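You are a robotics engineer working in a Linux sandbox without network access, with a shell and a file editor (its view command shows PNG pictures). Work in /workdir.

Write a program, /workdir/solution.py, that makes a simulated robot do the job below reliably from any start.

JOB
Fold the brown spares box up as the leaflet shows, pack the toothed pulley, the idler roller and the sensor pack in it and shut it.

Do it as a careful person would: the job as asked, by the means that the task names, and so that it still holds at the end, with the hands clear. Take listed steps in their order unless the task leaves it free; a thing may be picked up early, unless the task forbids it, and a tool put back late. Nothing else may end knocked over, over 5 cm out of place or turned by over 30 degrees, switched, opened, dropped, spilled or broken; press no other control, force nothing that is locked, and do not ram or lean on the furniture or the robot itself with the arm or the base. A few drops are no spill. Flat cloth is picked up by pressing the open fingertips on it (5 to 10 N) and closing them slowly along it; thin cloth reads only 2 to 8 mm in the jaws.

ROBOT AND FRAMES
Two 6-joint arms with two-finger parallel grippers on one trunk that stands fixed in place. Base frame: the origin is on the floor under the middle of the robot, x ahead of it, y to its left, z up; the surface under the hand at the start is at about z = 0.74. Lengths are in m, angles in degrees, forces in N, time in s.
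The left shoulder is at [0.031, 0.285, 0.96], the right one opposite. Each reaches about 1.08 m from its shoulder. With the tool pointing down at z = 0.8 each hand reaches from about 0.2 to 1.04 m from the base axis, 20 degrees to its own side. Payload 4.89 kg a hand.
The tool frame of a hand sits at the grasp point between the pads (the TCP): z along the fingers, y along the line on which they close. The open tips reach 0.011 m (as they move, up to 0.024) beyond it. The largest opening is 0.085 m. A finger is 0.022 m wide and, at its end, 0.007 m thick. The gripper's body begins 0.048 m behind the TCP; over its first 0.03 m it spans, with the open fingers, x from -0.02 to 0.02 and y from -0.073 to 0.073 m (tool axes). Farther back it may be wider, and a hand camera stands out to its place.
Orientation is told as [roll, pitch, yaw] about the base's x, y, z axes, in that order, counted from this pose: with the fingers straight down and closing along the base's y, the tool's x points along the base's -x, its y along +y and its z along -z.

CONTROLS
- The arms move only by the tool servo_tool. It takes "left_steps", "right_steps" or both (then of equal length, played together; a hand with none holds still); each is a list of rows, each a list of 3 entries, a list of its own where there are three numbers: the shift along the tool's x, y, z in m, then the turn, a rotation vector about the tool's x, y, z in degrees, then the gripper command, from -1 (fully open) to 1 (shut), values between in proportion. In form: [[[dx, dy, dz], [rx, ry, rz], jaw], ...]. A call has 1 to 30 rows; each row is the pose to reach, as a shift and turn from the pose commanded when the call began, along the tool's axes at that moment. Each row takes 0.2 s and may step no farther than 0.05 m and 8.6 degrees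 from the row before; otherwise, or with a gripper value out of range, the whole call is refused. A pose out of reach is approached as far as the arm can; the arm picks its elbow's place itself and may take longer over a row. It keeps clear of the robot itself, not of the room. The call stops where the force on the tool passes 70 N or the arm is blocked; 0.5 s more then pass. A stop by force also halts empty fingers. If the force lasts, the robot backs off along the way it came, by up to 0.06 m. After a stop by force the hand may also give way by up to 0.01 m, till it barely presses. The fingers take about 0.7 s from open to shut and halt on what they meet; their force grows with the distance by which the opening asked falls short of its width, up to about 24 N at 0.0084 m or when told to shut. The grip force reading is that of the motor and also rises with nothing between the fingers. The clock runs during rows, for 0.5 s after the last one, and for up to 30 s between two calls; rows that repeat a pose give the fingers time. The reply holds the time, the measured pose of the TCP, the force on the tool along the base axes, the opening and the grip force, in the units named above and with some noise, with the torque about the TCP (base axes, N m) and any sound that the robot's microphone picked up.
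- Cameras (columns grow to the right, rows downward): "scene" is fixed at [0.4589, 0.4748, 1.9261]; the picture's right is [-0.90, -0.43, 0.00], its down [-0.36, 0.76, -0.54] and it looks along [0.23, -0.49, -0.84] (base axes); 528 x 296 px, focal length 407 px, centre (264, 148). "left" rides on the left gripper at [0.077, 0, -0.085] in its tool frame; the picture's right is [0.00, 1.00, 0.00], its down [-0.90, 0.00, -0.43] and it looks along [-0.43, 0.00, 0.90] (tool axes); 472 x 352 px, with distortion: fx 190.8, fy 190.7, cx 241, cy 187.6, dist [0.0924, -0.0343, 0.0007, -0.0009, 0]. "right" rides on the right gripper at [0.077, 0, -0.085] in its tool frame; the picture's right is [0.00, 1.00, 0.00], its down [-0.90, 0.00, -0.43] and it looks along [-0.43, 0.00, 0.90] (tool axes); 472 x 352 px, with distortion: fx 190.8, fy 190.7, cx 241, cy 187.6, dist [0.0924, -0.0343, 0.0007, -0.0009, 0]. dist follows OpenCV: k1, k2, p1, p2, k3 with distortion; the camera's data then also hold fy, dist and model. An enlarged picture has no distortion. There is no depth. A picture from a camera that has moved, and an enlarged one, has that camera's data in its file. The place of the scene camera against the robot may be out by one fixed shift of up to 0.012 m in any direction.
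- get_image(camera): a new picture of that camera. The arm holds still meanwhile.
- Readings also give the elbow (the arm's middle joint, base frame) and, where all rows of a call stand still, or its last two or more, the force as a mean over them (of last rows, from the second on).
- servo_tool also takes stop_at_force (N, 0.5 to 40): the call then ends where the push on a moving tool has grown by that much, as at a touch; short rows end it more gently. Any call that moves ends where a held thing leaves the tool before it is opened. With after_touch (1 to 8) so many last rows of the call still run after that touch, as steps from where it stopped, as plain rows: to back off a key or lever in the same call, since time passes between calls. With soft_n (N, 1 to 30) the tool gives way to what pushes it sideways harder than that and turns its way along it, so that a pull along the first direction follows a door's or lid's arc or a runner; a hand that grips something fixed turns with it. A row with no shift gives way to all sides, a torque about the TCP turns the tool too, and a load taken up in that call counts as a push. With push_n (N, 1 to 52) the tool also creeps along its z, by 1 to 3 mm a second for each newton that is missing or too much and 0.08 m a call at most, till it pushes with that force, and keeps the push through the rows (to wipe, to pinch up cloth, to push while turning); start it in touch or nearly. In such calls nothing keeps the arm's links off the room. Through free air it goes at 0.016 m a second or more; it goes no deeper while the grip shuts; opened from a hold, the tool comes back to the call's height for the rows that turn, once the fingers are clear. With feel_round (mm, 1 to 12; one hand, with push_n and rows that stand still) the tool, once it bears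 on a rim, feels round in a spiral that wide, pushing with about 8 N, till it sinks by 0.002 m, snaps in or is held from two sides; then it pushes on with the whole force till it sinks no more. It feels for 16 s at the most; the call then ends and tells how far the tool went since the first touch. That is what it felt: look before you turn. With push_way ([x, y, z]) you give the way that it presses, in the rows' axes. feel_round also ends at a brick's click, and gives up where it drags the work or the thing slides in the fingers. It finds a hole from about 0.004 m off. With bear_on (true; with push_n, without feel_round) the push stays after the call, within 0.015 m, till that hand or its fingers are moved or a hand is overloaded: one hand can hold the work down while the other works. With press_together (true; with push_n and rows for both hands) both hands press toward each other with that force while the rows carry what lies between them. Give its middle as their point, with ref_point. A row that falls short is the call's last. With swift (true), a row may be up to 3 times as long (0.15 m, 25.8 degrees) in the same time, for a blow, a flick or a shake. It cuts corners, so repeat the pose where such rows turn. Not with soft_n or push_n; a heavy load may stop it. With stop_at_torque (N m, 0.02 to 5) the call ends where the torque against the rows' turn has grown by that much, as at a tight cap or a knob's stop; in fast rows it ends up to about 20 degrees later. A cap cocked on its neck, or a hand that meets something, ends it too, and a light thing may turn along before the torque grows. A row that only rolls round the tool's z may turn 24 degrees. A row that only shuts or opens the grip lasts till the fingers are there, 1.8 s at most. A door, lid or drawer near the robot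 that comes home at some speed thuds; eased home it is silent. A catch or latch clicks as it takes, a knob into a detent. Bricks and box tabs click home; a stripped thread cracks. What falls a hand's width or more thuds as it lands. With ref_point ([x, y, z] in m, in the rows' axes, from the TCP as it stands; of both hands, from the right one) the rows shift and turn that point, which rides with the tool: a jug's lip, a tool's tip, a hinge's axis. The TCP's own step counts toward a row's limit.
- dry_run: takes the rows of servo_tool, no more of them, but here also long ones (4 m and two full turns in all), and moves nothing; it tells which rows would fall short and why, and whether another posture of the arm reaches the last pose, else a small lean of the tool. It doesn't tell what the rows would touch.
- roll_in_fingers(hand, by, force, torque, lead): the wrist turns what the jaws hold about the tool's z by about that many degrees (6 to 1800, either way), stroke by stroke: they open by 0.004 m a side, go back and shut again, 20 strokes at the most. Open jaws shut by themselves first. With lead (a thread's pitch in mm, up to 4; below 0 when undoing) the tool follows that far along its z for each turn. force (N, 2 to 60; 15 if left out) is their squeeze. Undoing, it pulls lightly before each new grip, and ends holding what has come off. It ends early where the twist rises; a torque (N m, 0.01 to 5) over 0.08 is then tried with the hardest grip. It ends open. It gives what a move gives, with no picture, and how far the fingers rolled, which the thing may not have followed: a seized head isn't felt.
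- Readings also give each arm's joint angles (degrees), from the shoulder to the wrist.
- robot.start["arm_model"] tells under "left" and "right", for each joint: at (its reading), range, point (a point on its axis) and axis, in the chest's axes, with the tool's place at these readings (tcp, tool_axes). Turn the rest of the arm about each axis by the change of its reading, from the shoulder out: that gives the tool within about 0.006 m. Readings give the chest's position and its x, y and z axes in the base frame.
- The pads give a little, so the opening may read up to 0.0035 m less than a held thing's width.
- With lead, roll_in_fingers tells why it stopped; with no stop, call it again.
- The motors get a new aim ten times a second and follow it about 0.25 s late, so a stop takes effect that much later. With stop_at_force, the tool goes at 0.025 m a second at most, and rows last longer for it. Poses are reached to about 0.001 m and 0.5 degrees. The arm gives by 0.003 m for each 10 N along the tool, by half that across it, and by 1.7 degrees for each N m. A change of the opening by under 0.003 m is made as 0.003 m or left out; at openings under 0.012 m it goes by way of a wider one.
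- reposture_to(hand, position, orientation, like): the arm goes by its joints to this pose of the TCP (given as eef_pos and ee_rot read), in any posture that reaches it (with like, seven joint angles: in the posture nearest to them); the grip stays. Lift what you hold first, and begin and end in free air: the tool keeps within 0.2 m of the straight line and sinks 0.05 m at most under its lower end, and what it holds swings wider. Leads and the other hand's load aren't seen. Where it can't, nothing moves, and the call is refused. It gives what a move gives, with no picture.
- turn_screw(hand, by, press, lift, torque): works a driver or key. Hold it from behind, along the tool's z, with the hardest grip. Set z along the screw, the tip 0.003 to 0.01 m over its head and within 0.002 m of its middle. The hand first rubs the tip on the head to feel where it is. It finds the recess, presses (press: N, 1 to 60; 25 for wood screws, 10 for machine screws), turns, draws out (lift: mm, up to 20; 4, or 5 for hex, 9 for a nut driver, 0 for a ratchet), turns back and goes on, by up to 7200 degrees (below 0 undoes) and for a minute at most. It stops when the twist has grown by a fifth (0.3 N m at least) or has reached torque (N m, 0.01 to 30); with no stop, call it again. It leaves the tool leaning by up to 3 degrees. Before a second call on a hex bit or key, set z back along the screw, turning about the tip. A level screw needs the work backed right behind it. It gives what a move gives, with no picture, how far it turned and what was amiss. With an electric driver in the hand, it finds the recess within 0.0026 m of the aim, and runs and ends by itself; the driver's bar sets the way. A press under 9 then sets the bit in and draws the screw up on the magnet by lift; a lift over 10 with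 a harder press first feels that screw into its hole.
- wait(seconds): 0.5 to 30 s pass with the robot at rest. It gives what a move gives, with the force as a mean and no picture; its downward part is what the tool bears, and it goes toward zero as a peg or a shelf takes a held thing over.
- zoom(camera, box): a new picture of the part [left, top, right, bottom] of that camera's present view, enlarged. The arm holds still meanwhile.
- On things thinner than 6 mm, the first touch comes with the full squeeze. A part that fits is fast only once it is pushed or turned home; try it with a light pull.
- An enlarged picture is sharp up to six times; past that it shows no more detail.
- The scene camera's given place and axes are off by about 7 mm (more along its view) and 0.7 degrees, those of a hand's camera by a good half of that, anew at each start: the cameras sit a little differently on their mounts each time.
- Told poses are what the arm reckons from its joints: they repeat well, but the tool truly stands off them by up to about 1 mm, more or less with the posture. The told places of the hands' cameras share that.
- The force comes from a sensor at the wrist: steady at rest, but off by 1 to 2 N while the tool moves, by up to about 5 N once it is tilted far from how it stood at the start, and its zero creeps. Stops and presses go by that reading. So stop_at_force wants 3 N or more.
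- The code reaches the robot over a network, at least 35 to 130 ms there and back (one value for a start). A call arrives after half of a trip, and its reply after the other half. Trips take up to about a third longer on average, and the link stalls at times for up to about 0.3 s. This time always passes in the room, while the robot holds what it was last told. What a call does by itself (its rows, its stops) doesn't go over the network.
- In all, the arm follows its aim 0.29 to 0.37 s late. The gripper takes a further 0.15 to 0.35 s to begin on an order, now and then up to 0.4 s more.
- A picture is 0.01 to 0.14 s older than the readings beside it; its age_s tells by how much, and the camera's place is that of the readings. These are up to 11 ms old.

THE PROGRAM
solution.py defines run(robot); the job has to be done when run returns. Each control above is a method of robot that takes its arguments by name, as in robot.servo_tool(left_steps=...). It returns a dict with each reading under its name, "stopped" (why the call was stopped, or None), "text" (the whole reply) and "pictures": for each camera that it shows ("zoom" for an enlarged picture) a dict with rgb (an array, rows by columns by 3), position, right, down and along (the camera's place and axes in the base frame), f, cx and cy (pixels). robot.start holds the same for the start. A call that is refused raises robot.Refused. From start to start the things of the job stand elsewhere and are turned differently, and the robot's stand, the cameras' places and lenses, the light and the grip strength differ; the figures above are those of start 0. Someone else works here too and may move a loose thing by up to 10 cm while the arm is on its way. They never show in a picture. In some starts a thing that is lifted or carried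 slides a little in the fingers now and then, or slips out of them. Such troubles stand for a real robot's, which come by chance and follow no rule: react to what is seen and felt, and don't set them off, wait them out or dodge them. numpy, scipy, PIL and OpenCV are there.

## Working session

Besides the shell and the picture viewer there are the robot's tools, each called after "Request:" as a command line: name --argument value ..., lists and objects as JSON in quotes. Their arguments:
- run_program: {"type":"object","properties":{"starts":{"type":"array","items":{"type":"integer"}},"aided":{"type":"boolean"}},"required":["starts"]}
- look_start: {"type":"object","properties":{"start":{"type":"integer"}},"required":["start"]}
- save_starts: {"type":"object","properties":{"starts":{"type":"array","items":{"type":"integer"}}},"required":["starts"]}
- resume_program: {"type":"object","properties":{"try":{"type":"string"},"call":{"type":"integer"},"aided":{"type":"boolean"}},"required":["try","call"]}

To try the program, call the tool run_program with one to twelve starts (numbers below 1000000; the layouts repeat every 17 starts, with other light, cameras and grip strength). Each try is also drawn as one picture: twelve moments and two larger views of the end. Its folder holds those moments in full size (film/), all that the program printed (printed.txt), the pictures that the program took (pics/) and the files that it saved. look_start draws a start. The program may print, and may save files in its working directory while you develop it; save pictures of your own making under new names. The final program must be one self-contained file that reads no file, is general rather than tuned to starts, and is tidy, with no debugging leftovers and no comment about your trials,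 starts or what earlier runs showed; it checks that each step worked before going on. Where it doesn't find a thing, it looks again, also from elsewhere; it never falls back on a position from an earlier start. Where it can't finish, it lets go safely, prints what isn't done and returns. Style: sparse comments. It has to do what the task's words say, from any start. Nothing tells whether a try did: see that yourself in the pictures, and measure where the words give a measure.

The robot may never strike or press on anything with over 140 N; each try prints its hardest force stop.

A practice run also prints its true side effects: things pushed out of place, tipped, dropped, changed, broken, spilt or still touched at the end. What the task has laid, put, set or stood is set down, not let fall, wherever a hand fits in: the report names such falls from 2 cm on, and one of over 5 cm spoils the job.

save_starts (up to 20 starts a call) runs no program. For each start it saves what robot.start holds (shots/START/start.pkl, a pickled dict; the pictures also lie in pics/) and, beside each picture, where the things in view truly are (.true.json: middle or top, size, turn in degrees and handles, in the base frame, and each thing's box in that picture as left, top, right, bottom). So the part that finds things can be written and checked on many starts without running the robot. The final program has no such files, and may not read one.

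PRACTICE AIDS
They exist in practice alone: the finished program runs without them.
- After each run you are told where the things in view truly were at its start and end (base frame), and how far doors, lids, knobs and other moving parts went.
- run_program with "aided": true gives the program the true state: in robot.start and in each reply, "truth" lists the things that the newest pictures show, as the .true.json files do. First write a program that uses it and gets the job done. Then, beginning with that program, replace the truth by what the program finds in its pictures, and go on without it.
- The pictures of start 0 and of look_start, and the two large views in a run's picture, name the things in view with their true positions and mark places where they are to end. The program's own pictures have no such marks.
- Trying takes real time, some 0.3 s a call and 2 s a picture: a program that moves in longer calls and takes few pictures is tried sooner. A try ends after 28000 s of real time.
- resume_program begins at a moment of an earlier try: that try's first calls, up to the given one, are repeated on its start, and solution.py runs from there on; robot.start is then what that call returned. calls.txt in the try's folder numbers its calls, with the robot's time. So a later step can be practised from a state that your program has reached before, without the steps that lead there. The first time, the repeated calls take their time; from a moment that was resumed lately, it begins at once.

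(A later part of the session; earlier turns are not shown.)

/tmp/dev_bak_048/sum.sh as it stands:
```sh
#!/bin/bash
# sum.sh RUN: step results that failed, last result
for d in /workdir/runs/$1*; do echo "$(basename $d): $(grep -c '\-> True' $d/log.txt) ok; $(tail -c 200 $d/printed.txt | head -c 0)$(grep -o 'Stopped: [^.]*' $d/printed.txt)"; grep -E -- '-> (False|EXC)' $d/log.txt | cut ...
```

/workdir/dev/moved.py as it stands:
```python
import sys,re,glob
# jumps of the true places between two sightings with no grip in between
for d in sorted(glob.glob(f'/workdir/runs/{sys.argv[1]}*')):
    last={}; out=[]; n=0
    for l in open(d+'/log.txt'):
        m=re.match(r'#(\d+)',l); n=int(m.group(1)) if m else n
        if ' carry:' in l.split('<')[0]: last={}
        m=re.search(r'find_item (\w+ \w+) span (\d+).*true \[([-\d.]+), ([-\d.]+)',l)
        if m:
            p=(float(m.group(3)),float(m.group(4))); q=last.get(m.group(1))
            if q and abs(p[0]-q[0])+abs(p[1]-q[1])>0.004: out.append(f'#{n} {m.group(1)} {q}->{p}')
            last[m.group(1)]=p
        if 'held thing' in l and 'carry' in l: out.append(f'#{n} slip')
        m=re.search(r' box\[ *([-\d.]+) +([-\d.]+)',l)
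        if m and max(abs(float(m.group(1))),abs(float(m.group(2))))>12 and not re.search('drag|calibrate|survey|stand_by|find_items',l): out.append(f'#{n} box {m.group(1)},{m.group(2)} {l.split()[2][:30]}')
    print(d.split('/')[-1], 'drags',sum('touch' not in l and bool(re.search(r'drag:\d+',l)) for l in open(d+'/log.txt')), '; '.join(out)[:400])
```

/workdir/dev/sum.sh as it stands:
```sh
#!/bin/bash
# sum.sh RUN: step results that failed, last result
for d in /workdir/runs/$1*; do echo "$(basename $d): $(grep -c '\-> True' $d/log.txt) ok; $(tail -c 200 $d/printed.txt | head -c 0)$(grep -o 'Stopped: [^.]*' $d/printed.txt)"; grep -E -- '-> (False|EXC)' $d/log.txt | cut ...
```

Request:
run_program --starts '[17,18,20,25,28,30,36,38,40,43,46,50]' --aided true

```text
start 17: the program ran to its end; ended at 1144 s after 677 calls; force stops 0; side effects: none; picture: runs/058_start17/film.png
truly, at the start (base frame, m): brown spares box middle [0.749, -0.249, 0.741], turned 161.0 degrees; toothed pulley middle [0.946, 0.059, 0.75], turned -74.0 degrees; brown spares box inside top [0.748, -0.251, 0.743], turned 161.0 degrees; idler roller middle [0.764, 0.154, 0.75], turned 24.0 degrees; sensor pack middle [0.67, 0.048, 0.75], turned -47.0 degrees; brown spares box back wall middle [0.711, -0.356, 0.741], turned to -0.0 degrees (shut 90.0, open 0.0); brown spares box lid middle [0.675, -0.458, 0.741], turned to 0.0 degrees (shut 90.0, open 0.0); brown spares box right back ear middle [0.6, -0.316, 0.741], turned to 0.0 degrees (shut 90.0, open 0.0); brown spares box right lid wing middle [0.572, -0.425, 0.741], turned to 0.0 degrees (shut 90.0, open 0.0); brown spares box left back ear middle [0.822, -0.394, 0.741], turned to 0.0 degrees (shut 90.0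, open 0.0); brown spares box left lid wing middle [0.775, -0.497, 0.741], turned to 0.0 degrees (shut 90.0, open 0.0); brown spares box right side middle [0.637, -0.21, 0.741], turned to 0.0 degrees (shut 90.0, open 0.0); brown spares box lid flap middle [0.641, -0.555, 0.741], turned to 0.0 degrees (shut 90.0, open 0.0); brown spares box left side middle [0.86, -0.288, 0.741], turned to 0.0 degrees (shut 90.0, open 0.0); brown spares box front wall middle [0.786, -0.142, 0.741], turned to -0.0 degrees (shut 90.0, open 0.0); brown spares box right front ear middle [0.675, -0.104, 0.741], turned to -0.0 degrees (shut 90.0, open 0.0)
truly, at the end (base frame, m): brown spares box middle [0.651, -0.147, 0.741], turned -180.0 degrees; toothed pulley middle [0.607, -0.137, 0.753], turned -75.0 degrees; brown spares box inside top [0.651, -0.148, 0.743], turned -180.0 degrees; idler roller middle [0.695, -0.137, 0.753], turned 23.0 degrees; sensor pack middle [0.652, -0.19, 0.753], turned -1.0 degrees; brown spares box back wall middle [0.652, -0.234, 0.768], turned to 87.6 degrees (shut 90.0, open 0.0); brown spares box right back ear middle [0.589, -0.23, 0.768], turned to 89.5 degrees (shut 90.0, open 0.0); brown spares box left back ear middle [0.714, -0.23, 0.768], turned to 89.5 degrees (shut 90.0, open 0.0); brown spares box wall top middle [0.651, -0.063, 0.794], turned to 93.8 degrees (shut 90.0, open 0.0); brown spares box front wall middle [0.651, -0.06, 0.768], turned to 89.5 degrees (shut 90.0, open 0.0)
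truly, parts that move: brown spares box back wall turns from 90 (shut) to 0 (open) degrees: -0 at the start, -0.2 to 90.5 on the way, 87.6 at the end; brown spares box lid turns from 90 (shut) to 0 (open) degrees: 0 at the start, -0.5 to 92.1 on the way, 92.1 at the end; brown spares box right back ear turns from 90 (shut) to 0 (open) degrees: 0 at the start, -41 to 156.8 on the way, 89.5 at the end; brown spares box right lid wing turns from 90 (shut) to 0 (open) degrees: 0 at the start, 0 to 162.3 on the way, 95.4 at the end; brown spares box left back ear turns from 90 (shut) to 0 (open) degrees: 0 at the start, -31.2 to 153.4 on the way, 89.5 at the end; brown spares box left lid wing turns from 90 (shut) to 0 (open) degrees: 0 at the start, 0 to 162.4 on the way, 95.5 at the end; brown spares box right side turns from 90 (shut) to 0 (open) degrees: 0 at the start, 0 to 150 on the way, 89.7 at the end; brown spares box lid flap turns from 90 (shut) to 0 (open) degrees: 0 at the start, -0.1 to 111.9 on the way, 87.5 at the end

start 18: the program ran to its end; ended at 1152 s after 644 calls; force stops 0; side effects: none; picture: runs/058_start18/film.png
truly, at the start (base frame, m): brown spares box middle [0.782, -0.113, 0.741], turned -160.0 degrees; toothed pulley middle [0.779, 0.28, 0.75], turned -109.0 degrees; brown spares box inside top [0.783, -0.115, 0.743], turned -160.0 degrees; idler roller middle [0.74, 0.136, 0.75], turned -16.0 degrees; sensor pack middle [0.861, 0.224, 0.75], turned -174.0 degrees; brown spares box right back ear middle [0.71, -0.26, 0.741], turned to 0.0 degrees (shut 90.0, open 0.0); brown spares box right lid wing middle [0.759, -0.361, 0.741], turned to 0.0 degrees (shut 90.0, open 0.0); brown spares box right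 side middle [0.671, -0.154, 0.741], turned to 0.0 degrees (shut 90.0, open 0.0); brown spares box back wall middle [0.821, -0.22, 0.741], turned to -0.0 degrees (shut 90.0, open 0.0); brown spares box lid middle [0.859, -0.321, 0.741], turned to 0.0 degrees (shut 90.0, open 0.0); brown spares box right front ear middle [0.632, -0.049, 0.741], turned to -0.0 degrees (shut 90.0, open 0.0); brown spares box lid flap middle [0.894, -0.418, 0.741], turned to 0.0 degrees (shut 90.0, open 0.0); brown spares box left back ear middle [0.932, -0.178, 0.741], turned to 0.0 degrees (shut 90.0, open 0.0); brown spares box left lid wing middle [0.961, -0.287, 0.741], turned to 0.0 degrees (shut 90.0, open 0.0); brown spares box front wall middle [0.743, -0.007, 0.741], turned to -0.0 degrees (shut 90.0, open 0.0); brown spares box left side middle [0.893, -0.072, 0.741], turned to 0.0 degrees (shut 90.0, open 0.0)
truly, at the end (base frame, m): brown spares box middle [0.701, -0.088, 0.741], turned -179.0 degrees; toothed pulley middle [0.659, -0.079, 0.753], turned -109.0 degrees; brown spares box inside top [0.701, -0.09, 0.743], turned -179.0 degrees; idler roller middle [0.745, -0.077, 0.753], turned -16.0 degrees; sensor pack middle [0.702, -0.129, 0.753], turned -180.0 degrees; brown spares box wall top middle [0.7, -0.004, 0.794], turned to 94.0 degrees (shut 90.0, open 0.0); brown spares box front wall middle [0.7, -0.001, 0.768], turned to 89.5 degrees (shut 90.0, open 0.0)
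truly, parts that move: brown spares box right back ear turns from 90 (shut) to 0 (open) degrees: 0 at the start, -50 to 154 on the way, 89.5 at the end; brown spares box right lid wing turns from 90 (shut) to 0 (open) degrees: 0 at the start, 0 to 164.6 on the way, 96.9 at the end; brown spares box right side turns from 90 (shut) to 0 (open) degrees: 0 at the start, 0 to 152.3 on the way, 89.7 at the end; brown spares box back wall turns from 90 (shut) to 0 (open) degrees: -0 at the start, -0.2 to 90.5 on the way, 87.6 at the end; brown spares box lid turns from 90 (shut) to 0 (open) degrees: 0 at the start, -0.4 to 92.4 on the way, 92.4 at the end; brown spares box right front ear turns from 90 (shut) to 0 (open) degrees: -0 at the start, -50.1 to 157.6 on the way, 89.6 at the end; brown spares box lid flap turns from 90 (shut) to 0 (open) degrees: 0 at the start, 0 to 111 on the way, 87.3 at the end; brown spares box left back ear turns from 90 (shut) to 0 (open) degrees: 0 at the start, -27.5 to 155.2 on the way, 89.5 at the end

start 20: the program ran to its end; ended at 1139 s after 634 calls; force stops 0; side effects: none; picture: runs/058_start20/film.png
truly, at the start (base frame, m): brown spares box middle [0.65, -0.151, 0.741], turned -169.0 degrees; toothed pulley middle [0.625, 0.118, 0.75], turned -167.0 degrees; brown spares box inside top [0.65, -0.153, 0.743], turned -169.0 degrees; idler roller middle [0.855, 0.053, 0.75], turned 4.0 degrees; sensor pack middle [0.659, 0.209, 0.75], turned -80.0 degrees; brown spares box back wall middle [0.671, -0.262, 0.741], turned to -0.0 degrees (shut 90.0, open 0.0); brown spares box left back ear middle [0.787, -0.24, 0.741], turned to 0.0 degrees (shut 90.0, open 0.0); brown spares box lid middle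 [0.691, -0.368, 0.741], turned to 0.0 degrees (shut 90.0, open 0.0); brown spares box right back ear middle [0.555, -0.284, 0.741], turned to 0.0 degrees (shut 90.0, open 0.0); brown spares box left lid wing middle [0.797, -0.352, 0.741], turned to 0.0 degrees (shut 90.0, open 0.0); brown spares box left side middle [0.766, -0.129, 0.741], turned to 0.0 degrees (shut 90.0, open 0.0); brown spares box right lid wing middle [0.586, -0.392, 0.741], turned to 0.0 degrees (shut 90.0, open 0.0); brown spares box right side middle [0.534, -0.173, 0.741], turned to 0.0 degrees (shut 90.0, open 0.0); leaflet middle [0.955, -0.231, 0.873], turned -95.0 degrees; brown spares box lid flap middle [0.71, -0.47, 0.741], turned to 0.0 degrees (shut 90.0, open 0.0); brown spares box front wall middle [0.629, -0.04, 0.741], turned to -0.0 degrees (shut 90.0, open 0.0)
truly, at the end (base frame, m): brown spares box middle [0.555, -0.147, 0.741], turned -179.0 degrees; toothed pulley middle [0.511, -0.137, 0.753], turned -166.0 degrees; brown spares box inside top [0.555, -0.149, 0.743], turned -179.0 degrees; idler roller middle [0.601, -0.136, 0.753], turned 5.0 degrees; sensor pack middle [0.559, -0.19, 0.753], turned 1.0 degrees; brown spares box back wall middle [0.556, -0.235, 0.768], turned to 87.5 degrees (shut 90.0, open 0.0); brown spares box right back ear middle [0.494, -0.232, 0.768], turned to 89.5 degrees (shut 90.0, open 0.0); brown spares box left back ear middle [0.618, -0.23, 0.768], turned to 89.5 degrees (shut 90.0, open 0.0); brown spares box wall top middle [0.553, -0.064, 0.794], turned to 93.8 degrees (shut 90.0, open 0.0); brown spares box front wall middle [0.553, -0.06, 0.768], turned to 89.5 degrees (shut 90.0, open 0.0); brown spares box inner wall middle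 [0.553, -0.067, 0.768], turned to 85.4 degrees (shut 90.0, open 0.0)
truly, parts that move: brown spares box back wall turns from 90 (shut) to 0 (open) degrees: -0 at the start, -0.2 to 90.5 on the way, 87.5 at the end; brown spares box left back ear turns from 90 (shut) to 0 (open) degrees: 0 at the start, -27.9 to 155.2 on the way, 89.5 at the end; brown spares box lid turns from 90 (shut) to 0 (open) degrees: 0 at the start, -1.2 to 91.1 on the way, 91.1 at the end; brown spares box right back ear turns from 90 (shut) to 0 (open) degrees: 0 at the start, -52.5 to 153.1 on the way, 89.5 at the end; brown spares box left lid wing turns from 90 (shut) to 0 (open) degrees: 0 at the start, 0 to 161 on the way, 94.4 at the end; brown spares box left side turns from 90 (shut) to 0 (open) degrees: 0 at the start, 0 to 146.8 on the way, 89.7 at the end; brown spares box right lid wing turns from 90 (shut) to 0 (open) degrees: 0 at the start, 0 to 164.2 on the way, 96.3 at the end; brown spares box right side turns from 90 (shut) to 0 (open) degrees: 0 at the start, 0 to 153 on the way, 89.9 at the end

start 25: the program ran to its end; ended at 1077 s after 635 calls; force stops 0; side effects: none; picture: runs/058_start25/film.png
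truly, at the start (base frame, m): brown spares box middle [0.766, -0.095, 0.741], turned 172.0 degrees; toothed pulley middle [0.721, 0.228, 0.75], turned -111.0 degrees; brown spares box inside top [0.766, -0.097, 0.743], turned 172.0 degrees; idler roller middle [1.003, 0.289, 0.75], turned 66.0 degrees; sensor pack middle [0.89, 0.188, 0.75], turned 37.0 degrees; brown spares box right back ear middle [0.634, -0.191, 0.741], turned to 0.0 degrees (shut 90.0, open 0.0); brown spares box right front ear middle [0.665, 0.032, 0.741], turned to -0.0 degrees (shut 90.0, open 0.0); brown spares box right lid wing middle [0.629, -0.303, 0.741], turned to 0.0 degrees (shut 90.0, open 0.0); brown spares box right side middle [0.649, -0.079, 0.741], turned to 0.0 degrees (shut 90.0, open 0.0); brown spares box inner wall middle [0.79, 0.076, 0.741], turned to -0.0 degrees (shut 90.0, open 0.0); brown spares box wall top middle [0.786, 0.047, 0.741], turned to -0.0 degrees (shut 90.0, open 0.0); brown spares box back wall middle [0.751, -0.207, 0.741], turned to -0.0 degrees (shut 90.0, open 0.0); brown spares box lid middle [0.736, -0.314, 0.741], turned to 0.0 degrees (shut 90.0, open 0.0); brown spares box front wall middle [0.782, 0.017, 0.741], turned to -0.0 degrees (shut 90.0, open 0.0); brown spares box lid flap middle [0.722, -0.417, 0.741], turned to 0.0 degrees (shut 90.0, open 0.0)
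truly, at the end (base frame, m): brown spares box middle [0.709, -0.082, 0.741], turned 180.0 degrees; toothed pulley middle [0.666, -0.072, 0.753], turned -111.0 degrees; brown spares box inside top [0.709, -0.083, 0.743], turned 180.0 degrees; idler roller middle [0.755, -0.073, 0.753], turned 67.0 degrees; sensor pack middle [0.708, -0.126, 0.753], turned 0.0 degrees; brown spares box wall top middle [0.71, 0.002, 0.794], turned to 93.8 degrees (shut 90.0, open 0.0); brown spares box front wall middle [0.71, 0.005, 0.768], turned to 89.5 degrees (shut 90.0, open 0.0); brown spares box inner wall middle [0.71, -0.002, 0.768], turned to 85.4 degrees (shut 90.0, open 0.0); brown spares box lid middle [0.709, -0.089, 0.796], turned to 91.4 degrees (shut 90.0, open 0.0)
truly, parts that move: brown spares box right back ear turns from 90 (shut) to 0 (open) degrees: 0 at the start, -52.3 to 157.5 on the way, 89.5 at the end; brown spares box right front ear turns from 90 (shut) to 0 (open) degrees: -0 at the start, -52.4 to 159.4 on the way, 89.6 at the end; brown spares box right lid wing turns from 90 (shut) to 0 (open) degrees: 0 at the start, 0 to 162.8 on the way, 95.6 at the end; brown spares box right side turns from 90 (shut) to 0 (open) degrees: 0 at the start, 0 to 153 on the way, 89.9 at the end; brown spares box inner wall turns from 90 (shut) to 0 (open) degrees: -0 at the start, -0 to 109.3 on the way, 85.4 at the end; brown spares box wall top turns from 90 (shut) to 0 (open) degrees: -0 at the start, -0.2 to 97.1 on the way, 93.8 at the end; brown spares box back wall turns from 90 (shut) to 0 (open) degrees: -0 at the start, -0.2 to 90.5 on the way, 87.6 at the end; brown spares box lid turns from 90 (shut) to 0 (open) degrees: 0 at the start, -0.4 to 91.4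 on the way, 91.4 at the end

start 28: the program ran to its end; ended at 1118 s after 635 calls; force stops 0; side effects: none; picture: runs/058_start28/film.png
truly, at the start (base frame, m): brown spares box middle [0.687, -0.152, 0.741], turned 172.0 degrees; toothed pulley middle [0.709, 0.114, 0.75], turned 118.0 degrees; brown spares box inside top [0.687, -0.154, 0.743], turned 172.0 degrees; idler roller middle [0.616, 0.167, 0.75], turned 99.0 degrees; sensor pack middle [0.84, 0.108, 0.75], turned -174.0 degrees; brown spares box right back ear middle [0.555, -0.247, 0.741], turned to 0.0 degrees (shut 90.0, open 0.0); brown spares box back wall middle [0.672, -0.264, 0.741], turned to -0.0 degrees (shut 90.0, open 0.0); brown spares box right side middle [0.57, -0.136, 0.741], turned to 0.0 degrees (shut 90.0, open 0.0); brown spares box right lid wing middle [0.55, -0.36, 0.741], turned to 0.0 degrees (shut 90.0, open 0.0); brown spares box lid middle [0.657, -0.371, 0.741], turned to 0.0 degrees (shut 90.0, open 0.0); brown spares box left back ear middle [0.789, -0.28, 0.741], turned to 0.0 degrees (shut 90.0, open 0.0); brown spares box left side middle [0.804, -0.169, 0.741], turned to 0.0 degrees (shut 90.0, open 0.0); brown spares box left lid wing middle [0.763, -0.39, 0.741], turned to 0.0 degrees (shut 90.0, open 0.0); brown spares box right front ear middle [0.586, -0.024, 0.741], turned to -0.0 degrees (shut 90.0, open 0.0); brown spares box front wall middle [0.703, -0.04, 0.741], turned to -0.0 degrees (shut 90.0, open 0.0); brown spares box lid flap middle [0.642, -0.474, 0.741], turned to 0.0 degrees (shut 90.0, open 0.0)
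truly, at the end (base frame, m): brown spares box middle [0.594, -0.141, 0.741], turned 180.0 degrees; toothed pulley middle [0.551, -0.132, 0.753], turned 117.0 degrees; brown spares box inside top [0.594, -0.143, 0.743], turned 180.0 degrees; idler roller middle [0.64, -0.133, 0.753], turned 99.0 degrees; sensor pack middle [0.595, -0.184, 0.753], turned 180.0 degrees; brown spares box back wall middle [0.593, -0.229, 0.768], turned to 87.6 degrees (shut 90.0, open 0.0); brown spares box right back ear middle [0.531, -0.225, 0.768], turned to 89.5 degrees (shut 90.0, open 0.0); brown spares box wall top middle [0.594, -0.058, 0.794], turned to 93.8 degrees (shut 90.0, open 0.0); brown spares box left back ear middle [0.656, -0.225, 0.768], turned to 89.5 degrees (shut 90.0, open 0.0); brown spares box front wall middle [0.594, -0.055, 0.768], turned to 89.5 degrees (shut 90.0, open 0.0)
truly, parts that move: brown spares box right back ear turns from 90 (shut) to 0 (open) degrees: 0 at the start, -48 to 156.2 on the way, 89.5 at the end; brown spares box back wall turns from 90 (shut) to 0 (open) degrees: -0 at the start, -0.3 to 90.5 on the way, 87.6 at the end; brown spares box right side turns from 90 (shut) to 0 (open) degrees: 0 at the start, 0 to 151.8 on the way, 89.7 at the end; brown spares box right lid wing turns from 90 (shut) to 0 (open) degrees: 0 at the start, 0 to 163.4 on the way, 96.3 at the end; brown spares box lid turns from 90 (shut) to 0 (open) degrees: 0 at the start, -0.4 to 91.3 on the way, 91.3 at the end; brown spares box left back ear turns from 90 (shut) to 0 (open) degrees: 0 at the start, -34.7 to 154.3 on the way, 89.5 at the end; brown spares box left side turns from 90 (shut) to 0 (open) degrees: 0 at the start, 0 to 148.5 on the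 way, 89.7 at the end; brown spares box left lid wing turns from 90 (shut) to 0 (open) degrees: 0 at the start, 0 to 162.6 on the way, 95.8 at the end

start 30: the program ran to its end; ended at 1223 s after 688 calls; force stops 0; side effects: none; picture: runs/058_start30/film.png
truly, at the start (base frame, m): brown spares box middle [0.825, -0.2, 0.741], turned 139.0 degrees; toothed pulley middle [0.872, 0.079, 0.75], turned 154.0 degrees; brown spares box inside top [0.824, -0.201, 0.743], turned 139.0 degrees; idler roller middle [0.759, 0.173, 0.75], turned 23.0 degrees; sensor pack middle [0.71, -0.012, 0.75], turned -33.0 degrees; brown spares box lid flap middle [0.612, -0.445, 0.741], turned to 0.0 degrees (shut 90.0, open 0.0); brown spares box lid middle [0.68, -0.367, 0.741], turned to 0.0 degrees (shut 90.0, open 0.0); brown spares box right lid wing middle [0.596, -0.299, 0.741], turned to 0.0 degrees (shut 90.0, open 0.0); brown spares box left lid wing middle [0.759, -0.44, 0.741], turned to 0.0 degrees (shut 90.0, open 0.0); brown spares box back wall middle [0.751, -0.286, 0.741], turned to -0.0 degrees (shut 90.0, open 0.0); brown spares box right back ear middle [0.662, -0.208, 0.741], turned to 0.0 degrees (shut 90.0, open 0.0); brown spares box left back ear middle [0.84, -0.362, 0.741], turned to 0.0 degrees (shut 90.0, open 0.0); brown spares box right side middle [0.736, -0.123, 0.741], turned to 0.0 degrees (shut 90.0, open 0.0); brown spares box left side middle [0.914, -0.277, 0.741], turned to -0.0 degrees (shut 90.0, open 0.0); brown spares box right front ear middle [0.809, -0.038, 0.741], turned to -0.0 degrees (shut 90.0, open 0.0)
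truly, at the end (base frame, m): brown spares box middle [0.707, -0.08, 0.741], turned 180.0 degrees; toothed pulley middle [0.664, -0.071, 0.753], turned 154.0 degrees; brown spares box inside top [0.707, -0.082, 0.743], turned 180.0 degrees; idler roller middle [0.752, -0.071, 0.753], turned 23.0 degrees; sensor pack middle [0.709, -0.123, 0.753], turned 0.0 degrees; brown spares box wall top middle [0.707, 0.004, 0.794], turned to 93.7 degrees (shut 90.0, open 0.0); brown spares box front wall middle [0.707, 0.007, 0.768], turned to 89.5 degrees (shut 90.0, open 0.0); brown spares box lid flap middle [0.707, -0.005, 0.773], turned to 87.4 degrees (shut 90.0, open 0.0); brown spares box lid middle [0.707, -0.087, 0.795], turned to 92.3 degrees (shut 90.0, open 0.0)
truly, parts that move: brown spares box lid flap turns from 90 (shut) to 0 (open) degrees: 0 at the start, -0.1 to 111.7 on the way, 87.4 at the end; brown spares box lid turns from 90 (shut) to 0 (open) degrees: 0 at the start, -0.5 to 92.3 on the way, 92.3 at the end; brown spares box right lid wing turns from 90 (shut) to 0 (open) degrees: 0 at the start, 0 to 163 on the way, 95.8 at the end; brown spares box left lid wing turns from 90 (shut) to 0 (open) degrees: 0 at the start, 0 to 162.1 on the way, 95.4 at the end; brown spares box back wall turns from 90 (shut) to 0 (open) degrees: -0 at the start, -0.2 to 90.5 on the way, 87.6 at the end; brown spares box right back ear turns from 90 (shut) to 0 (open) degrees: 0 at the start, -45.6 to 155.5 on the way, 89.5 at the end; brown spares box left back ear turns from 90 (shut) to 0 (open) degrees: 0 at the start, -27.9 to 154.3 on the way, 89.5 at the end; brown spares box right side turns from 90 (shut) to 0 (open) degrees: 0 at the start, 0 to 151.1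 on the way, 89.7 at the end

start 36: the program ran to its end; ended at 1068 s after 590 calls; force stops 0; side effects: none; picture: runs/058_start36/film.png
truly, at the start (base frame, m): brown spares box middle [0.596, -0.085, 0.741], turned 166.0 degrees; toothed pulley middle [0.705, 0.247, 0.75], turned 14.0 degrees; brown spares box inside top [0.595, -0.086, 0.743], turned 166.0 degrees; idler roller middle [0.585, 0.246, 0.75], turned 175.0 degrees; sensor pack middle [0.844, 0.145, 0.75], turned 96.0 degrees; brown spares box back wall middle [0.569, -0.195, 0.741], turned to -0.0 degrees (shut 90.0, open 0.0); brown spares box right back ear middle [0.454, -0.166, 0.741], turned to 0.0 degrees (shut 90.0, open 0.0); brown spares box left back ear middle [0.683, -0.222, 0.741], turned to 0.0 degrees (shut 90.0, open 0.0); brown spares box lid middle [0.543, -0.299, 0.741], turned to 0.0 degrees (shut 90.0, open 0.0); brown spares box right side middle [0.481, -0.056, 0.741], turned to -0.0 degrees (shut 90.0, open 0.0); brown spares box left side middle [0.711, -0.113, 0.741], turned to 0.0 degrees (shut 90.0, open 0.0); brown spares box right lid wing middle [0.437, -0.277, 0.741], turned to 0.0 degrees (shut 90.0, open 0.0); brown spares box left lid wing middle [0.646, -0.329, 0.741], turned to 0.0 degrees (shut 90.0, open 0.0); brown spares box front wall middle [0.623, 0.025, 0.741], turned to -0.0 degrees (shut 90.0, open 0.0); brown spares box right front ear middle [0.508, 0.053, 0.741], turned to -0.0 degrees (shut 90.0, open 0.0); brown spares box wall top middle [0.63, 0.054, 0.741], turned to -0.0 degrees (shut 90.0, open 0.0)
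truly, at the end (base frame, m): brown spares box middle [0.556, -0.139, 0.741], turned -179.0 degrees; toothed pulley middle [0.513, -0.129, 0.753], turned 14.0 degrees; brown spares box inside top [0.556, -0.141, 0.743], turned -179.0 degrees; idler roller middle [0.603, -0.128, 0.753], turned 175.0 degrees; sensor pack middle [0.561, -0.182, 0.753], turned -179.0 degrees; brown spares box back wall middle [0.558, -0.227, 0.768], turned to 87.6 degrees (shut 90.0, open 0.0); brown spares box wall top middle [0.555, -0.056, 0.794], turned to 93.7 degrees (shut 90.0, open 0.0); brown spares box right back ear middle [0.495, -0.223, 0.768], turned to 89.5 degrees (shut 90.0, open 0.0); brown spares box left back ear middle [0.62, -0.222, 0.768], turned to 89.5 degrees (shut 90.0, open 0.0); brown spares box front wall middle [0.555, -0.052, 0.768], turned to 89.5 degrees (shut 90.0, open 0.0); brown spares box inner wall middle [0.555, -0.059, 0.768], turned to 85.5 degrees (shut 90.0, open 0.0)
truly, parts that move: brown spares box back wall turns from 90 (shut) to 0 (open) degrees: -0 at the start, -0.2 to 90.5 on the way, 87.6 at the end; brown spares box right back ear turns from 90 (shut) to 0 (open) degrees: 0 at the start, -47.3 to 155.5 on the way, 89.5 at the end; brown spares box left back ear turns from 90 (shut) to 0 (open) degrees: 0 at the start, -27.9 to 154.5 on the way, 89.5 at the end; brown spares box lid turns from 90 (shut) to 0 (open) degrees: 0 at the start, -0.4 to 91.3 on the way, 91.3 at the end; brown spares box right side turns from 90 (shut) to 0 (open) degrees: -0 at the start, -0 to 151.6 on the way, 89.7 at the end; brown spares box left side turns from 90 (shut) to 0 (open) degrees: 0 at the start, 0 to 146.9 on the way, 89.6 at the end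; brown spares box right lid wing turns from 90 (shut) to 0 (open) degrees: 0 at the start, 0 to 164.1 on the way, 96.4 at the end; brown spares box left lid wing turns from 90 (shut) to 0 (open) degrees: 0 at the start, 0 to 161.5 on the way, 95 at the end

start 38: the program ran to its end; ended at 1016 s after 573 calls; force stops 0; side effects: none; picture: runs/058_start38/film.png
truly, at the start (base frame, m): brown spares box middle [0.568, -0.119, 0.741], turned 177.0 degrees; toothed pulley middle [0.621, 0.197, 0.75], turned 137.0 degrees; brown spares box inside top [0.567, -0.121, 0.743], turned 177.0 degrees; idler roller middle [0.721, 0.259, 0.75], turned -81.0 degrees; sensor pack middle [0.526, 0.259, 0.75], turned 82.0 degrees; brown spares box left back ear middle [0.68, -0.238, 0.741], turned to 0.0 degrees (shut 90.0, open 0.0); brown spares box back wall middle [0.562, -0.232, 0.741], turned to -0.0 degrees (shut 90.0, open 0.0); brown spares box left side middle [0.686, -0.125, 0.741], turned to 0.0 degrees (shut 90.0, open 0.0); brown spares box left lid wing middle [0.664, -0.349, 0.741], turned to 0.0 degrees (shut 90.0, open 0.0); brown spares box lid middle [0.556, -0.34, 0.741], turned to 0.0 degrees (shut 90.0, open 0.0); brown spares box right back ear middle [0.444, -0.226, 0.741], turned to 0.0 degrees (shut 90.0, open 0.0); brown spares box left front ear middle [0.691, -0.013, 0.741], turned to -0.0 degrees (shut 90.0, open 0.0); brown spares box right lid wing middle [0.449, -0.338, 0.741], turned to 0.0 degrees (shut 90.0, open 0.0); brown spares box right side middle [0.45, -0.113, 0.741], turned to -0.0 degrees (shut 90.0, open 0.0); brown spares box lid flap middle [0.551, -0.444, 0.741], turned to 0.0 degrees (shut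 90.0, open 0.0); brown spares box front wall middle [0.573, -0.006, 0.741], turned to -0.0 degrees (shut 90.0, open 0.0)
truly, at the end (base frame, m): brown spares box middle [0.553, -0.14, 0.741], turned 180.0 degrees; toothed pulley middle [0.509, -0.129, 0.753], turned 137.0 degrees; brown spares box inside top [0.553, -0.141, 0.743], turned 180.0 degrees; idler roller middle [0.597, -0.13, 0.753], turned -82.0 degrees; sensor pack middle [0.551, -0.182, 0.753], turned -1.0 degrees; brown spares box back wall middle [0.553, -0.228, 0.768], turned to 87.6 degrees (shut 90.0, open 0.0); brown spares box wall top middle [0.554, -0.056, 0.794], turned to 93.6 degrees (shut 90.0, open 0.0); brown spares box right back ear middle [0.491, -0.223, 0.768], turned to 89.5 degrees (shut 90.0, open 0.0); brown spares box left back ear middle [0.615, -0.223, 0.768], turned to 89.5 degrees (shut 90.0, open 0.0); brown spares box front wall middle [0.554, -0.053, 0.768], turned to 89.5 degrees (shut 90.0, open 0.0); brown spares box inner wall middle [0.554, -0.06, 0.768], turned to 85.6 degrees (shut 90.0, open 0.0)
truly, parts that move: brown spares box left back ear turns from 90 (shut) to 0 (open) degrees: 0 at the start, -32.4 to 153.8 on the way, 89.5 at the end; brown spares box back wall turns from 90 (shut) to 0 (open) degrees: -0 at the start, -0.2 to 90.5 on the way, 87.6 at the end; brown spares box left side turns from 90 (shut) to 0 (open) degrees: 0 at the start, 0 to 148 on the way, 89.6 at the end; brown spares box left lid wing turns from 90 (shut) to 0 (open) degrees: 0 at the start, 0 to 161.5 on the way, 94.8 at the end; brown spares box lid turns from 90 (shut) to 0 (open) degrees: 0 at the start, -1 to 91.9 on the way, 91.9 at the end; brown spares box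 right back ear turns from 90 (shut) to 0 (open) degrees: 0 at the start, -46.5 to 156.3 on the way, 89.5 at the end; brown spares box left front ear turns from 90 (shut) to 0 (open) degrees: -0 at the start, -32.4 to 157.1 on the way, 89.6 at the end; brown spares box right lid wing turns from 90 (shut) to 0 (open) degrees: 0 at the start, 0 to 161.6 on the way, 94.9 at the end

start 40: the program ran to its end; ended at 1186 s after 659 calls; force stops 0; side effects: none; picture: runs/058_start40/film.png
truly, at the start (base frame, m): brown spares box middle [0.742, -0.192, 0.741], turned 161.0 degrees; toothed pulley middle [0.813, 0.15, 0.75], turned 76.0 degrees; brown spares box inside top [0.742, -0.193, 0.743], turned 161.0 degrees; idler roller middle [0.636, 0.096, 0.75], turned -26.0 degrees; sensor pack middle [0.882, 0.056, 0.75], turned -110.0 degrees; brown spares box back wall middle [0.705, -0.299, 0.741], turned to -0.0 degrees (shut 90.0, open 0.0); brown spares box lid middle [0.67, -0.401, 0.741], turned to 0.0 degrees (shut 90.0, open 0.0); brown spares box left lid wing middle [0.77, -0.439, 0.741], turned to 0.0 degrees (shut 90.0, open 0.0); brown spares box left back ear middle [0.817, -0.337, 0.741], turned to 0.0 degrees (shut 90.0, open 0.0); brown spares box right lid wing middle [0.567, -0.369, 0.741], turned to 0.0 degrees (shut 90.0, open 0.0); brown spares box right back ear middle [0.594, -0.26, 0.741], turned to 0.0 degrees (shut 90.0, open 0.0); brown spares box lid flap middle [0.636, -0.499, 0.741], turned to 0.0 degrees (shut 90.0, open 0.0); brown spares box left side middle [0.854, -0.23, 0.741], turned to 0.0 degrees (shut 90.0, open 0.0); brown spares box right side middle [0.63, -0.153, 0.741], turned to 0.0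 degrees (shut 90.0, open 0.0); brown spares box front wall middle [0.779, -0.085, 0.741], turned to -0.0 degrees (shut 90.0, open 0.0); leaflet middle [1.034, -0.286, 0.873], turned -85.0 degrees
truly, at the end (base frame, m): brown spares box middle [0.661, -0.145, 0.741], turned 179.0 degrees; toothed pulley middle [0.618, -0.135, 0.753], turned 88.0 degrees; brown spares box inside top [0.661, -0.147, 0.743], turned 179.0 degrees; idler roller middle [0.706, -0.136, 0.753], turned -27.0 degrees; sensor pack middle [0.662, -0.187, 0.753], turned 180.0 degrees; brown spares box back wall middle [0.66, -0.233, 0.768], turned to 87.6 degrees (shut 90.0, open 0.0); brown spares box right back ear middle [0.597, -0.228, 0.768], turned to 89.5 degrees (shut 90.0, open 0.0); brown spares box left back ear middle [0.722, -0.23, 0.768], turned to 89.5 degrees (shut 90.0, open 0.0); brown spares box wall top middle [0.662, -0.062, 0.794], turned to 93.4 degrees (shut 90.0, open 0.0); brown spares box front wall middle [0.662, -0.058, 0.768], turned to 89.5 degrees (shut 90.0, open 0.0)
truly, parts that move: brown spares box back wall turns from 90 (shut) to 0 (open) degrees: -0 at the start, -0.2 to 90.5 on the way, 87.6 at the end; brown spares box lid turns from 90 (shut) to 0 (open) degrees: 0 at the start, -0.5 to 91.9 on the way, 91.9 at the end; brown spares box left lid wing turns from 90 (shut) to 0 (open) degrees: 0 at the start, 0 to 161.6 on the way, 95 at the end; brown spares box left back ear turns from 90 (shut) to 0 (open) degrees: 0 at the start, -28.2 to 150.8 on the way, 89.5 at the end; brown spares box right lid wing turns from 90 (shut) to 0 (open) degrees: 0 at the start, 0 to 161.2 on the way, 94.8 at the end; brown spares box right back ear turns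 from 90 (shut) to 0 (open) degrees: 0 at the start, -42.9 to 155.5 on the way, 89.5 at the end; brown spares box lid flap turns from 90 (shut) to 0 (open) degrees: 0 at the start, -0.1 to 110.5 on the way, 87.7 at the end; brown spares box left side turns from 90 (shut) to 0 (open) degrees: 0 at the start, 0 to 147 on the way, 89.6 at the end

start 43: the program ran to its end; ended at 1142 s after 651 calls; force stops 0; side effects: none; picture: runs/058_start43/film.png
truly, at the start (base frame, m): brown spares box middle [0.77, -0.209, 0.742], turned 154.0 degrees; toothed pulley middle [0.692, 0.091, 0.75], turned -140.0 degrees; brown spares box inside top [0.769, -0.211, 0.743], turned 154.0 degrees; idler roller middle [0.723, 0.255, 0.75], turned -139.0 degrees; sensor pack middle [0.806, 0.235, 0.75], turned -31.0 degrees; brown spares box right back ear middle [0.615, -0.259, 0.741], turned to 0.0 degrees (shut 90.0, open 0.0); brown spares box right lid wing middle [0.575, -0.364, 0.741], turned to 0.0 degrees (shut 90.0, open 0.0); brown spares box right side middle [0.664, -0.158, 0.742], turned to -0.0 degrees (shut 90.0, open 0.0); brown spares box back wall middle [0.72, -0.311, 0.741], turned to 0.0 degrees (shut 90.0, open 0.0); brown spares box lid middle [0.673, -0.408, 0.741], turned to 0.0 degrees (shut 90.0, open 0.0); brown spares box right front ear middle [0.713, -0.056, 0.742], turned to -0.0 degrees (shut 90.0, open 0.0); brown spares box lid flap middle [0.628, -0.501, 0.741], turned to -0.0 degrees (shut 90.0, open 0.0)
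truly, at the end (base frame, m): brown spares box middle [0.657, -0.144, 0.741], turned -179.0 degrees; toothed pulley middle [0.615, -0.135, 0.753], turned -139.0 degrees; brown spares box inside top [0.657, -0.145, 0.743], turned -179.0 degrees; idler roller middle [0.703, -0.134, 0.753], turned -139.0 degrees; sensor pack middle [0.656, -0.185, 0.753], turned 1.0 degrees; brown spares box back wall middle [0.658, -0.231, 0.768], turned to 87.6 degrees (shut 90.0, open 0.0); brown spares box right back ear middle [0.595, -0.228, 0.768], turned to 89.5 degrees (shut 90.0, open 0.0); brown spares box left back ear middle [0.72, -0.226, 0.768], turned to 89.5 degrees (shut 90.0, open 0.0); brown spares box wall top middle [0.655, -0.06, 0.794], turned to 93.6 degrees (shut 90.0, open 0.0); brown spares box front wall middle [0.655, -0.057, 0.768], turned to 89.5 degrees (shut 90.0, open 0.0); brown spares box inner wall middle [0.656, -0.064, 0.768], turned to 85.6 degrees (shut 90.0, open 0.0)
truly, parts that move: brown spares box right back ear turns from 90 (shut) to 0 (open) degrees: 0 at the start, -40.3 to 157.9 on the way, 89.5 at the end; brown spares box right lid wing turns from 90 (shut) to 0 (open) degrees: 0 at the start, 0 to 162.3 on the way, 95.6 at the end; brown spares box right side turns from 90 (shut) to 0 (open) degrees: -0 at the start, -0.1 to 149.8 on the way, 89.6 at the end; brown spares box back wall turns from 90 (shut) to 0 (open) degrees: 0 at the start, -0.2 to 90.5 on the way, 87.6 at the end; brown spares box lid turns from 90 (shut) to 0 (open) degrees: 0 at the start, -0.4 to 91.3 on the way, 91.3 at the end; brown spares box right front ear turns from 90 (shut) to 0 (open) degrees: -0 at the start, -40.3 to 158.1 on the way, 89.6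 at the end; brown spares box lid flap turns from 90 (shut) to 0 (open) degrees: -0 at the start, -0.1 to 111.4 on the way, 88.3 at the end; brown spares box left lid wing turns from 90 (shut) to 0 (open) degrees: 0 at the start, 0 to 163 on the way, 96.1 at the end

start 46: the program ran to its end; ended at 1038 s after 609 calls; force stops 0; side effects: none; picture: runs/058_start46/film.png
truly, at the start (base frame, m): brown spares box middle [0.666, -0.204, 0.741], turned -158.0 degrees; toothed pulley middle [0.554, 0.138, 0.75], turned 20.0 degrees; brown spares box inside top [0.666, -0.206, 0.743], turned -158.0 degrees; idler roller middle [0.714, 0.117, 0.75], turned 163.0 degrees; sensor pack middle [0.733, 0.268, 0.75], turned 29.0 degrees; brown spares box right side middle [0.556, -0.249, 0.741], turned to 0.0 degrees (shut 90.0, open 0.0); brown spares box inner wall middle [0.601, -0.045, 0.741], turned to -0.0 degrees (shut 90.0, open 0.0); brown spares box right front ear middle [0.514, -0.145, 0.741], turned to -0.0 degrees (shut 90.0, open 0.0); brown spares box right back ear middle [0.599, -0.353, 0.741], turned to 0.0 degrees (shut 90.0, open 0.0); brown spares box wall top middle [0.612, -0.072, 0.741], turned to -0.0 degrees (shut 90.0, open 0.0); brown spares box front wall middle [0.623, -0.099, 0.741], turned to -0.0 degrees (shut 90.0, open 0.0); brown spares box back wall middle [0.708, -0.309, 0.741], turned to -0.0 degrees (shut 90.0, open 0.0); brown spares box left front ear middle [0.733, -0.056, 0.741], turned to -0.0 degrees (shut 90.0, open 0.0); brown spares box right lid wing middle [0.65, -0.453, 0.741], turned to 0.0 degrees (shut 90.0, open 0.0); brown spares box left side middle [0.775, -0.16, 0.741], turned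 to 0.0 degrees (shut 90.0, open 0.0); brown spares box lid middle [0.749, -0.409, 0.741], turned to 0.0 degrees (shut 90.0, open 0.0)
truly, at the end (base frame, m): brown spares box middle [0.601, -0.143, 0.741], turned -180.0 degrees; toothed pulley middle [0.558, -0.134, 0.753], turned 19.0 degrees; brown spares box inside top [0.601, -0.145, 0.743], turned -180.0 degrees; idler roller middle [0.645, -0.133, 0.753], turned 164.0 degrees; sensor pack middle [0.602, -0.185, 0.753], turned 0.0 degrees; brown spares box back wall middle [0.601, -0.231, 0.768], turned to 87.6 degrees (shut 90.0, open 0.0); brown spares box right back ear middle [0.539, -0.227, 0.768], turned to 89.5 degrees (shut 90.0, open 0.0); brown spares box wall top middle [0.6, -0.059, 0.794], turned to 93.8 degrees (shut 90.0, open 0.0); brown spares box left back ear middle [0.664, -0.226, 0.768], turned to 89.5 degrees (shut 90.0, open 0.0); brown spares box front wall middle [0.6, -0.056, 0.768], turned to 89.5 degrees (shut 90.0, open 0.0)
truly, parts that move: brown spares box right side turns from 90 (shut) to 0 (open) degrees: 0 at the start, -0.1 to 150.5 on the way, 89.7 at the end; brown spares box inner wall turns from 90 (shut) to 0 (open) degrees: -0 at the start, -0 to 109.2 on the way, 85.4 at the end; brown spares box right front ear turns from 90 (shut) to 0 (open) degrees: -0 at the start, -43.1 to 155.8 on the way, 89.6 at the end; brown spares box right back ear turns from 90 (shut) to 0 (open) degrees: 0 at the start, -43.1 to 156.5 on the way, 89.5 at the end; brown spares box wall top turns from 90 (shut) to 0 (open) degrees: -0 at the start, -0.2 to 97.8 on the way, 93.8 at the end; brown spares box front wall turns from 90 (shut) to 0 (open) degrees: -0 at the start,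 -0.1 to 90.5 on the way, 89.5 at the end; brown spares box back wall turns from 90 (shut) to 0 (open) degrees: -0 at the start, -0.2 to 90.5 on the way, 87.6 at the end; brown spares box left front ear turns from 90 (shut) to 0 (open) degrees: -0 at the start, -39.9 to 156.8 on the way, 89.6 at the end

start 50: the program ran to its end; ended at 1094 s after 650 calls; force stops 0; side effects: none; picture: runs/058_start50/film.png
truly, at the start (base frame, m): brown spares box middle [0.722, -0.175, 0.741], turned 174.0 degrees; toothed pulley middle [0.565, 0.09, 0.75], turned -47.0 degrees; brown spares box inside top [0.722, -0.177, 0.743], turned 174.0 degrees; idler roller middle [0.734, 0.142, 0.75], turned -60.0 degrees; sensor pack middle [0.651, 0.129, 0.75], turned -178.0 degrees; brown spares box right side middle [0.604, -0.164, 0.741], turned to 0.0 degrees (shut 90.0, open 0.0); brown spares box right back ear middle [0.594, -0.276, 0.741], turned to 0.0 degrees (shut 90.0, open 0.0); brown spares box right front ear middle [0.615, -0.052, 0.741], turned to -0.0 degrees (shut 90.0, open 0.0); brown spares box inner wall middle [0.739, -0.004, 0.741], turned to -0.0 degrees (shut 90.0, open 0.0); brown spares box wall top middle [0.736, -0.033, 0.741], turned to -0.0 degrees (shut 90.0, open 0.0); brown spares box right lid wing middle [0.593, -0.389, 0.741], turned to 0.0 degrees (shut 90.0, open 0.0); brown spares box front wall middle [0.733, -0.063, 0.741], turned to -0.0 degrees (shut 90.0, open 0.0); brown spares box back wall middle [0.711, -0.288, 0.741], turned to -0.0 degrees (shut 90.0, open 0.0); brown spares box lid middle [0.701, -0.396, 0.741], turned to 0.0 degrees (shut 90.0, open 0.0); brown spares box left front ear middle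 [0.85, -0.075, 0.741], turned to -0.0 degrees (shut 90.0, open 0.0)
truly, at the end (base frame, m): brown spares box middle [0.551, -0.145, 0.741], turned -179.0 degrees; toothed pulley middle [0.509, -0.135, 0.753], turned -47.0 degrees; brown spares box inside top [0.551, -0.147, 0.743], turned -179.0 degrees; idler roller middle [0.598, -0.135, 0.753], turned -60.0 degrees; sensor pack middle [0.552, -0.187, 0.753], turned -179.0 degrees; brown spares box back wall middle [0.552, -0.233, 0.768], turned to 87.6 degrees (shut 90.0, open 0.0); brown spares box right back ear middle [0.489, -0.229, 0.768], turned to 89.5 degrees (shut 90.0, open 0.0); brown spares box left back ear middle [0.614, -0.228, 0.768], turned to 89.5 degrees (shut 90.0, open 0.0); brown spares box wall top middle [0.55, -0.061, 0.794], turned to 93.6 degrees (shut 90.0, open 0.0); brown spares box front wall middle [0.55, -0.058, 0.768], turned to 89.5 degrees (shut 90.0, open 0.0)
truly, parts that move: brown spares box right side turns from 90 (shut) to 0 (open) degrees: 0 at the start, -0.1 to 151 on the way, 89.6 at the end; brown spares box right back ear turns from 90 (shut) to 0 (open) degrees: 0 at the start, -45.1 to 154.9 on the way, 89.5 at the end; brown spares box right front ear turns from 90 (shut) to 0 (open) degrees: -0 at the start, -45.1 to 156.4 on the way, 89.6 at the end; brown spares box inner wall turns from 90 (shut) to 0 (open) degrees: -0 at the start, -0 to 109.8 on the way, 85.6 at the end; brown spares box wall top turns from 90 (shut) to 0 (open) degrees: -0 at the start, -0.2 to 97 on the way, 93.6 at the end; brown spares box right lid wing turns from 90 (shut) to 0 (open) degrees: 0 at the start, 0 to 162.9 on the way, 95.4 at the end; brown spares box front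 wall turns from 90 (shut) to 0 (open) degrees: -0 at the start, -0.1 to 90.5 on the way, 89.5 at the end; brown spares box back wall turns from 90 (shut) to 0 (open) degrees: -0 at the start, -0.2 to 90.5 on the way, 87.6 at the end
```

```bash
cd /workdir; dev/sum.sh 058; python3 dev/moved.py 058; for d in runs/058*; do echo $d $(grep '== shut the lid ->' $d/log.txt | cut -c20-); done
```

```text
058_start17: 22 ok; 
058_start18: 22 ok; 
058_start20: 22 ok; 
    == pack the idler roller -> False #529 BW=25 FB=90 NB=89 FWg=95 FS=90 NW=97 NS=90 FL=54 FW=90 IW=85 NF=90 WT=94 FF=90
058_start25: 22 ok; 
058_start28: 22 ok; 
058_start30: 22 ok; 
058_start36: 22 ok; 
058_start38: 22 ok; 
058_start40: 22 ok; 
058_start43: 22 ok; 
058_start46: 22 ok; 
058_start50: 22 ok; 
058_start17 drags 36 
058_start18 drags 27 
058_start20 drags 18 #510 idler roller (0.855, 0.053)->(0.935, 0.035)
058_start25 drags 18 
058_start28 drags 18 
058_start30 drags 36 
058_start36 drags 18 
058_start38 drags 9 
058_start40 drags 27 #546 toothed pulley (0.813, 0.15)->(0.879, 0.166)
058_start43 drags 36 
058_start46 drags 27 
058_start50 drags 27 
runs/058_start17 True #675 BW=88 LID=92 NB=90 NW=95 FB=90 FWg=96 NS=90 FL=88 FS=90 FW=90 NF=90 WT=94 IW=86 FF=90
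runs/058_start18 True #642 NB=90 NW=97 NS=90 BW=88 LID=92 NF=90 FL=87 FB=90 FWg=96 FW=90 FS=90 IW=85 WT=94 FF=90
runs/058_start20 True #632 BW=88 FB=90 LID=91 NB=90 FWg=94 FS=90 NW=96 NS=90 FL=88 FW=90 IW=85 NF=90 WT=94 FF=90
runs/058_start25 True #633 NB=90 NF=90 NW=96 NS=90 IW=85 WT=94 BW=88 LID=91 FW=90 FL=88 FWg=96 FF=90 FS=90 FB=90
runs/058_start28 True #633 NB=90 BW=88 NS=90 NW=96 LID=91 FB=90 FS=90 FWg=96 NF=90 FW=90 FL=88 WT=94 IW=85 FF=90
runs/058_start30 True #686 FL=87 LID=92 NW=96 FWg=95 BW=88 NB=90 FB=90 NS=90 FS=90 NF=90 FW=90 WT=94 IW=86 FF=90
runs/058_start36 True #588 BW=88 NB=90 FB=90 LID=91 NS=90 FS=90 NW=96 FWg=95 FW=90 NF=90 WT=94 IW=86 FL=88 FF=90
runs/058_start38 True #571 FB=90 BW=88 FS=90 FWg=95 LID=92 NB=90 FF=90 NW=95 NS=90 FL=88 FW=90 IW=86 WT=94 NF=90
runs/058_start40 True #657 BW=88 LID=92 FWg=95 FB=90 NW=95 NB=90 FL=88 FS=90 NS=90 FW=90 NF=90 WT=93 IW=86 FF=90
runs/058_start43 True #649 NB=90 NW=96 NS=90 BW=88 LID=91 NF=90 FL=88 FWg=96 FB=90 FW=90 WT=94 IW=86 FF=90 FS=90
runs/058_start46 True #607 NS=90 IW=85 NF=90 NB=90 WT=94 FW=90 BW=88 FF=90 NW=96 FS=90 LID=92 FL=88 FWg=96 FB=90
runs/058_start50 True #648 NS=90 NB=90 NF=90 IW=86 WT=94 NW=95 FW=90 BW=88 LID=91 FF=90 FL=88 FWg=95 FS=90 FB=90
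```

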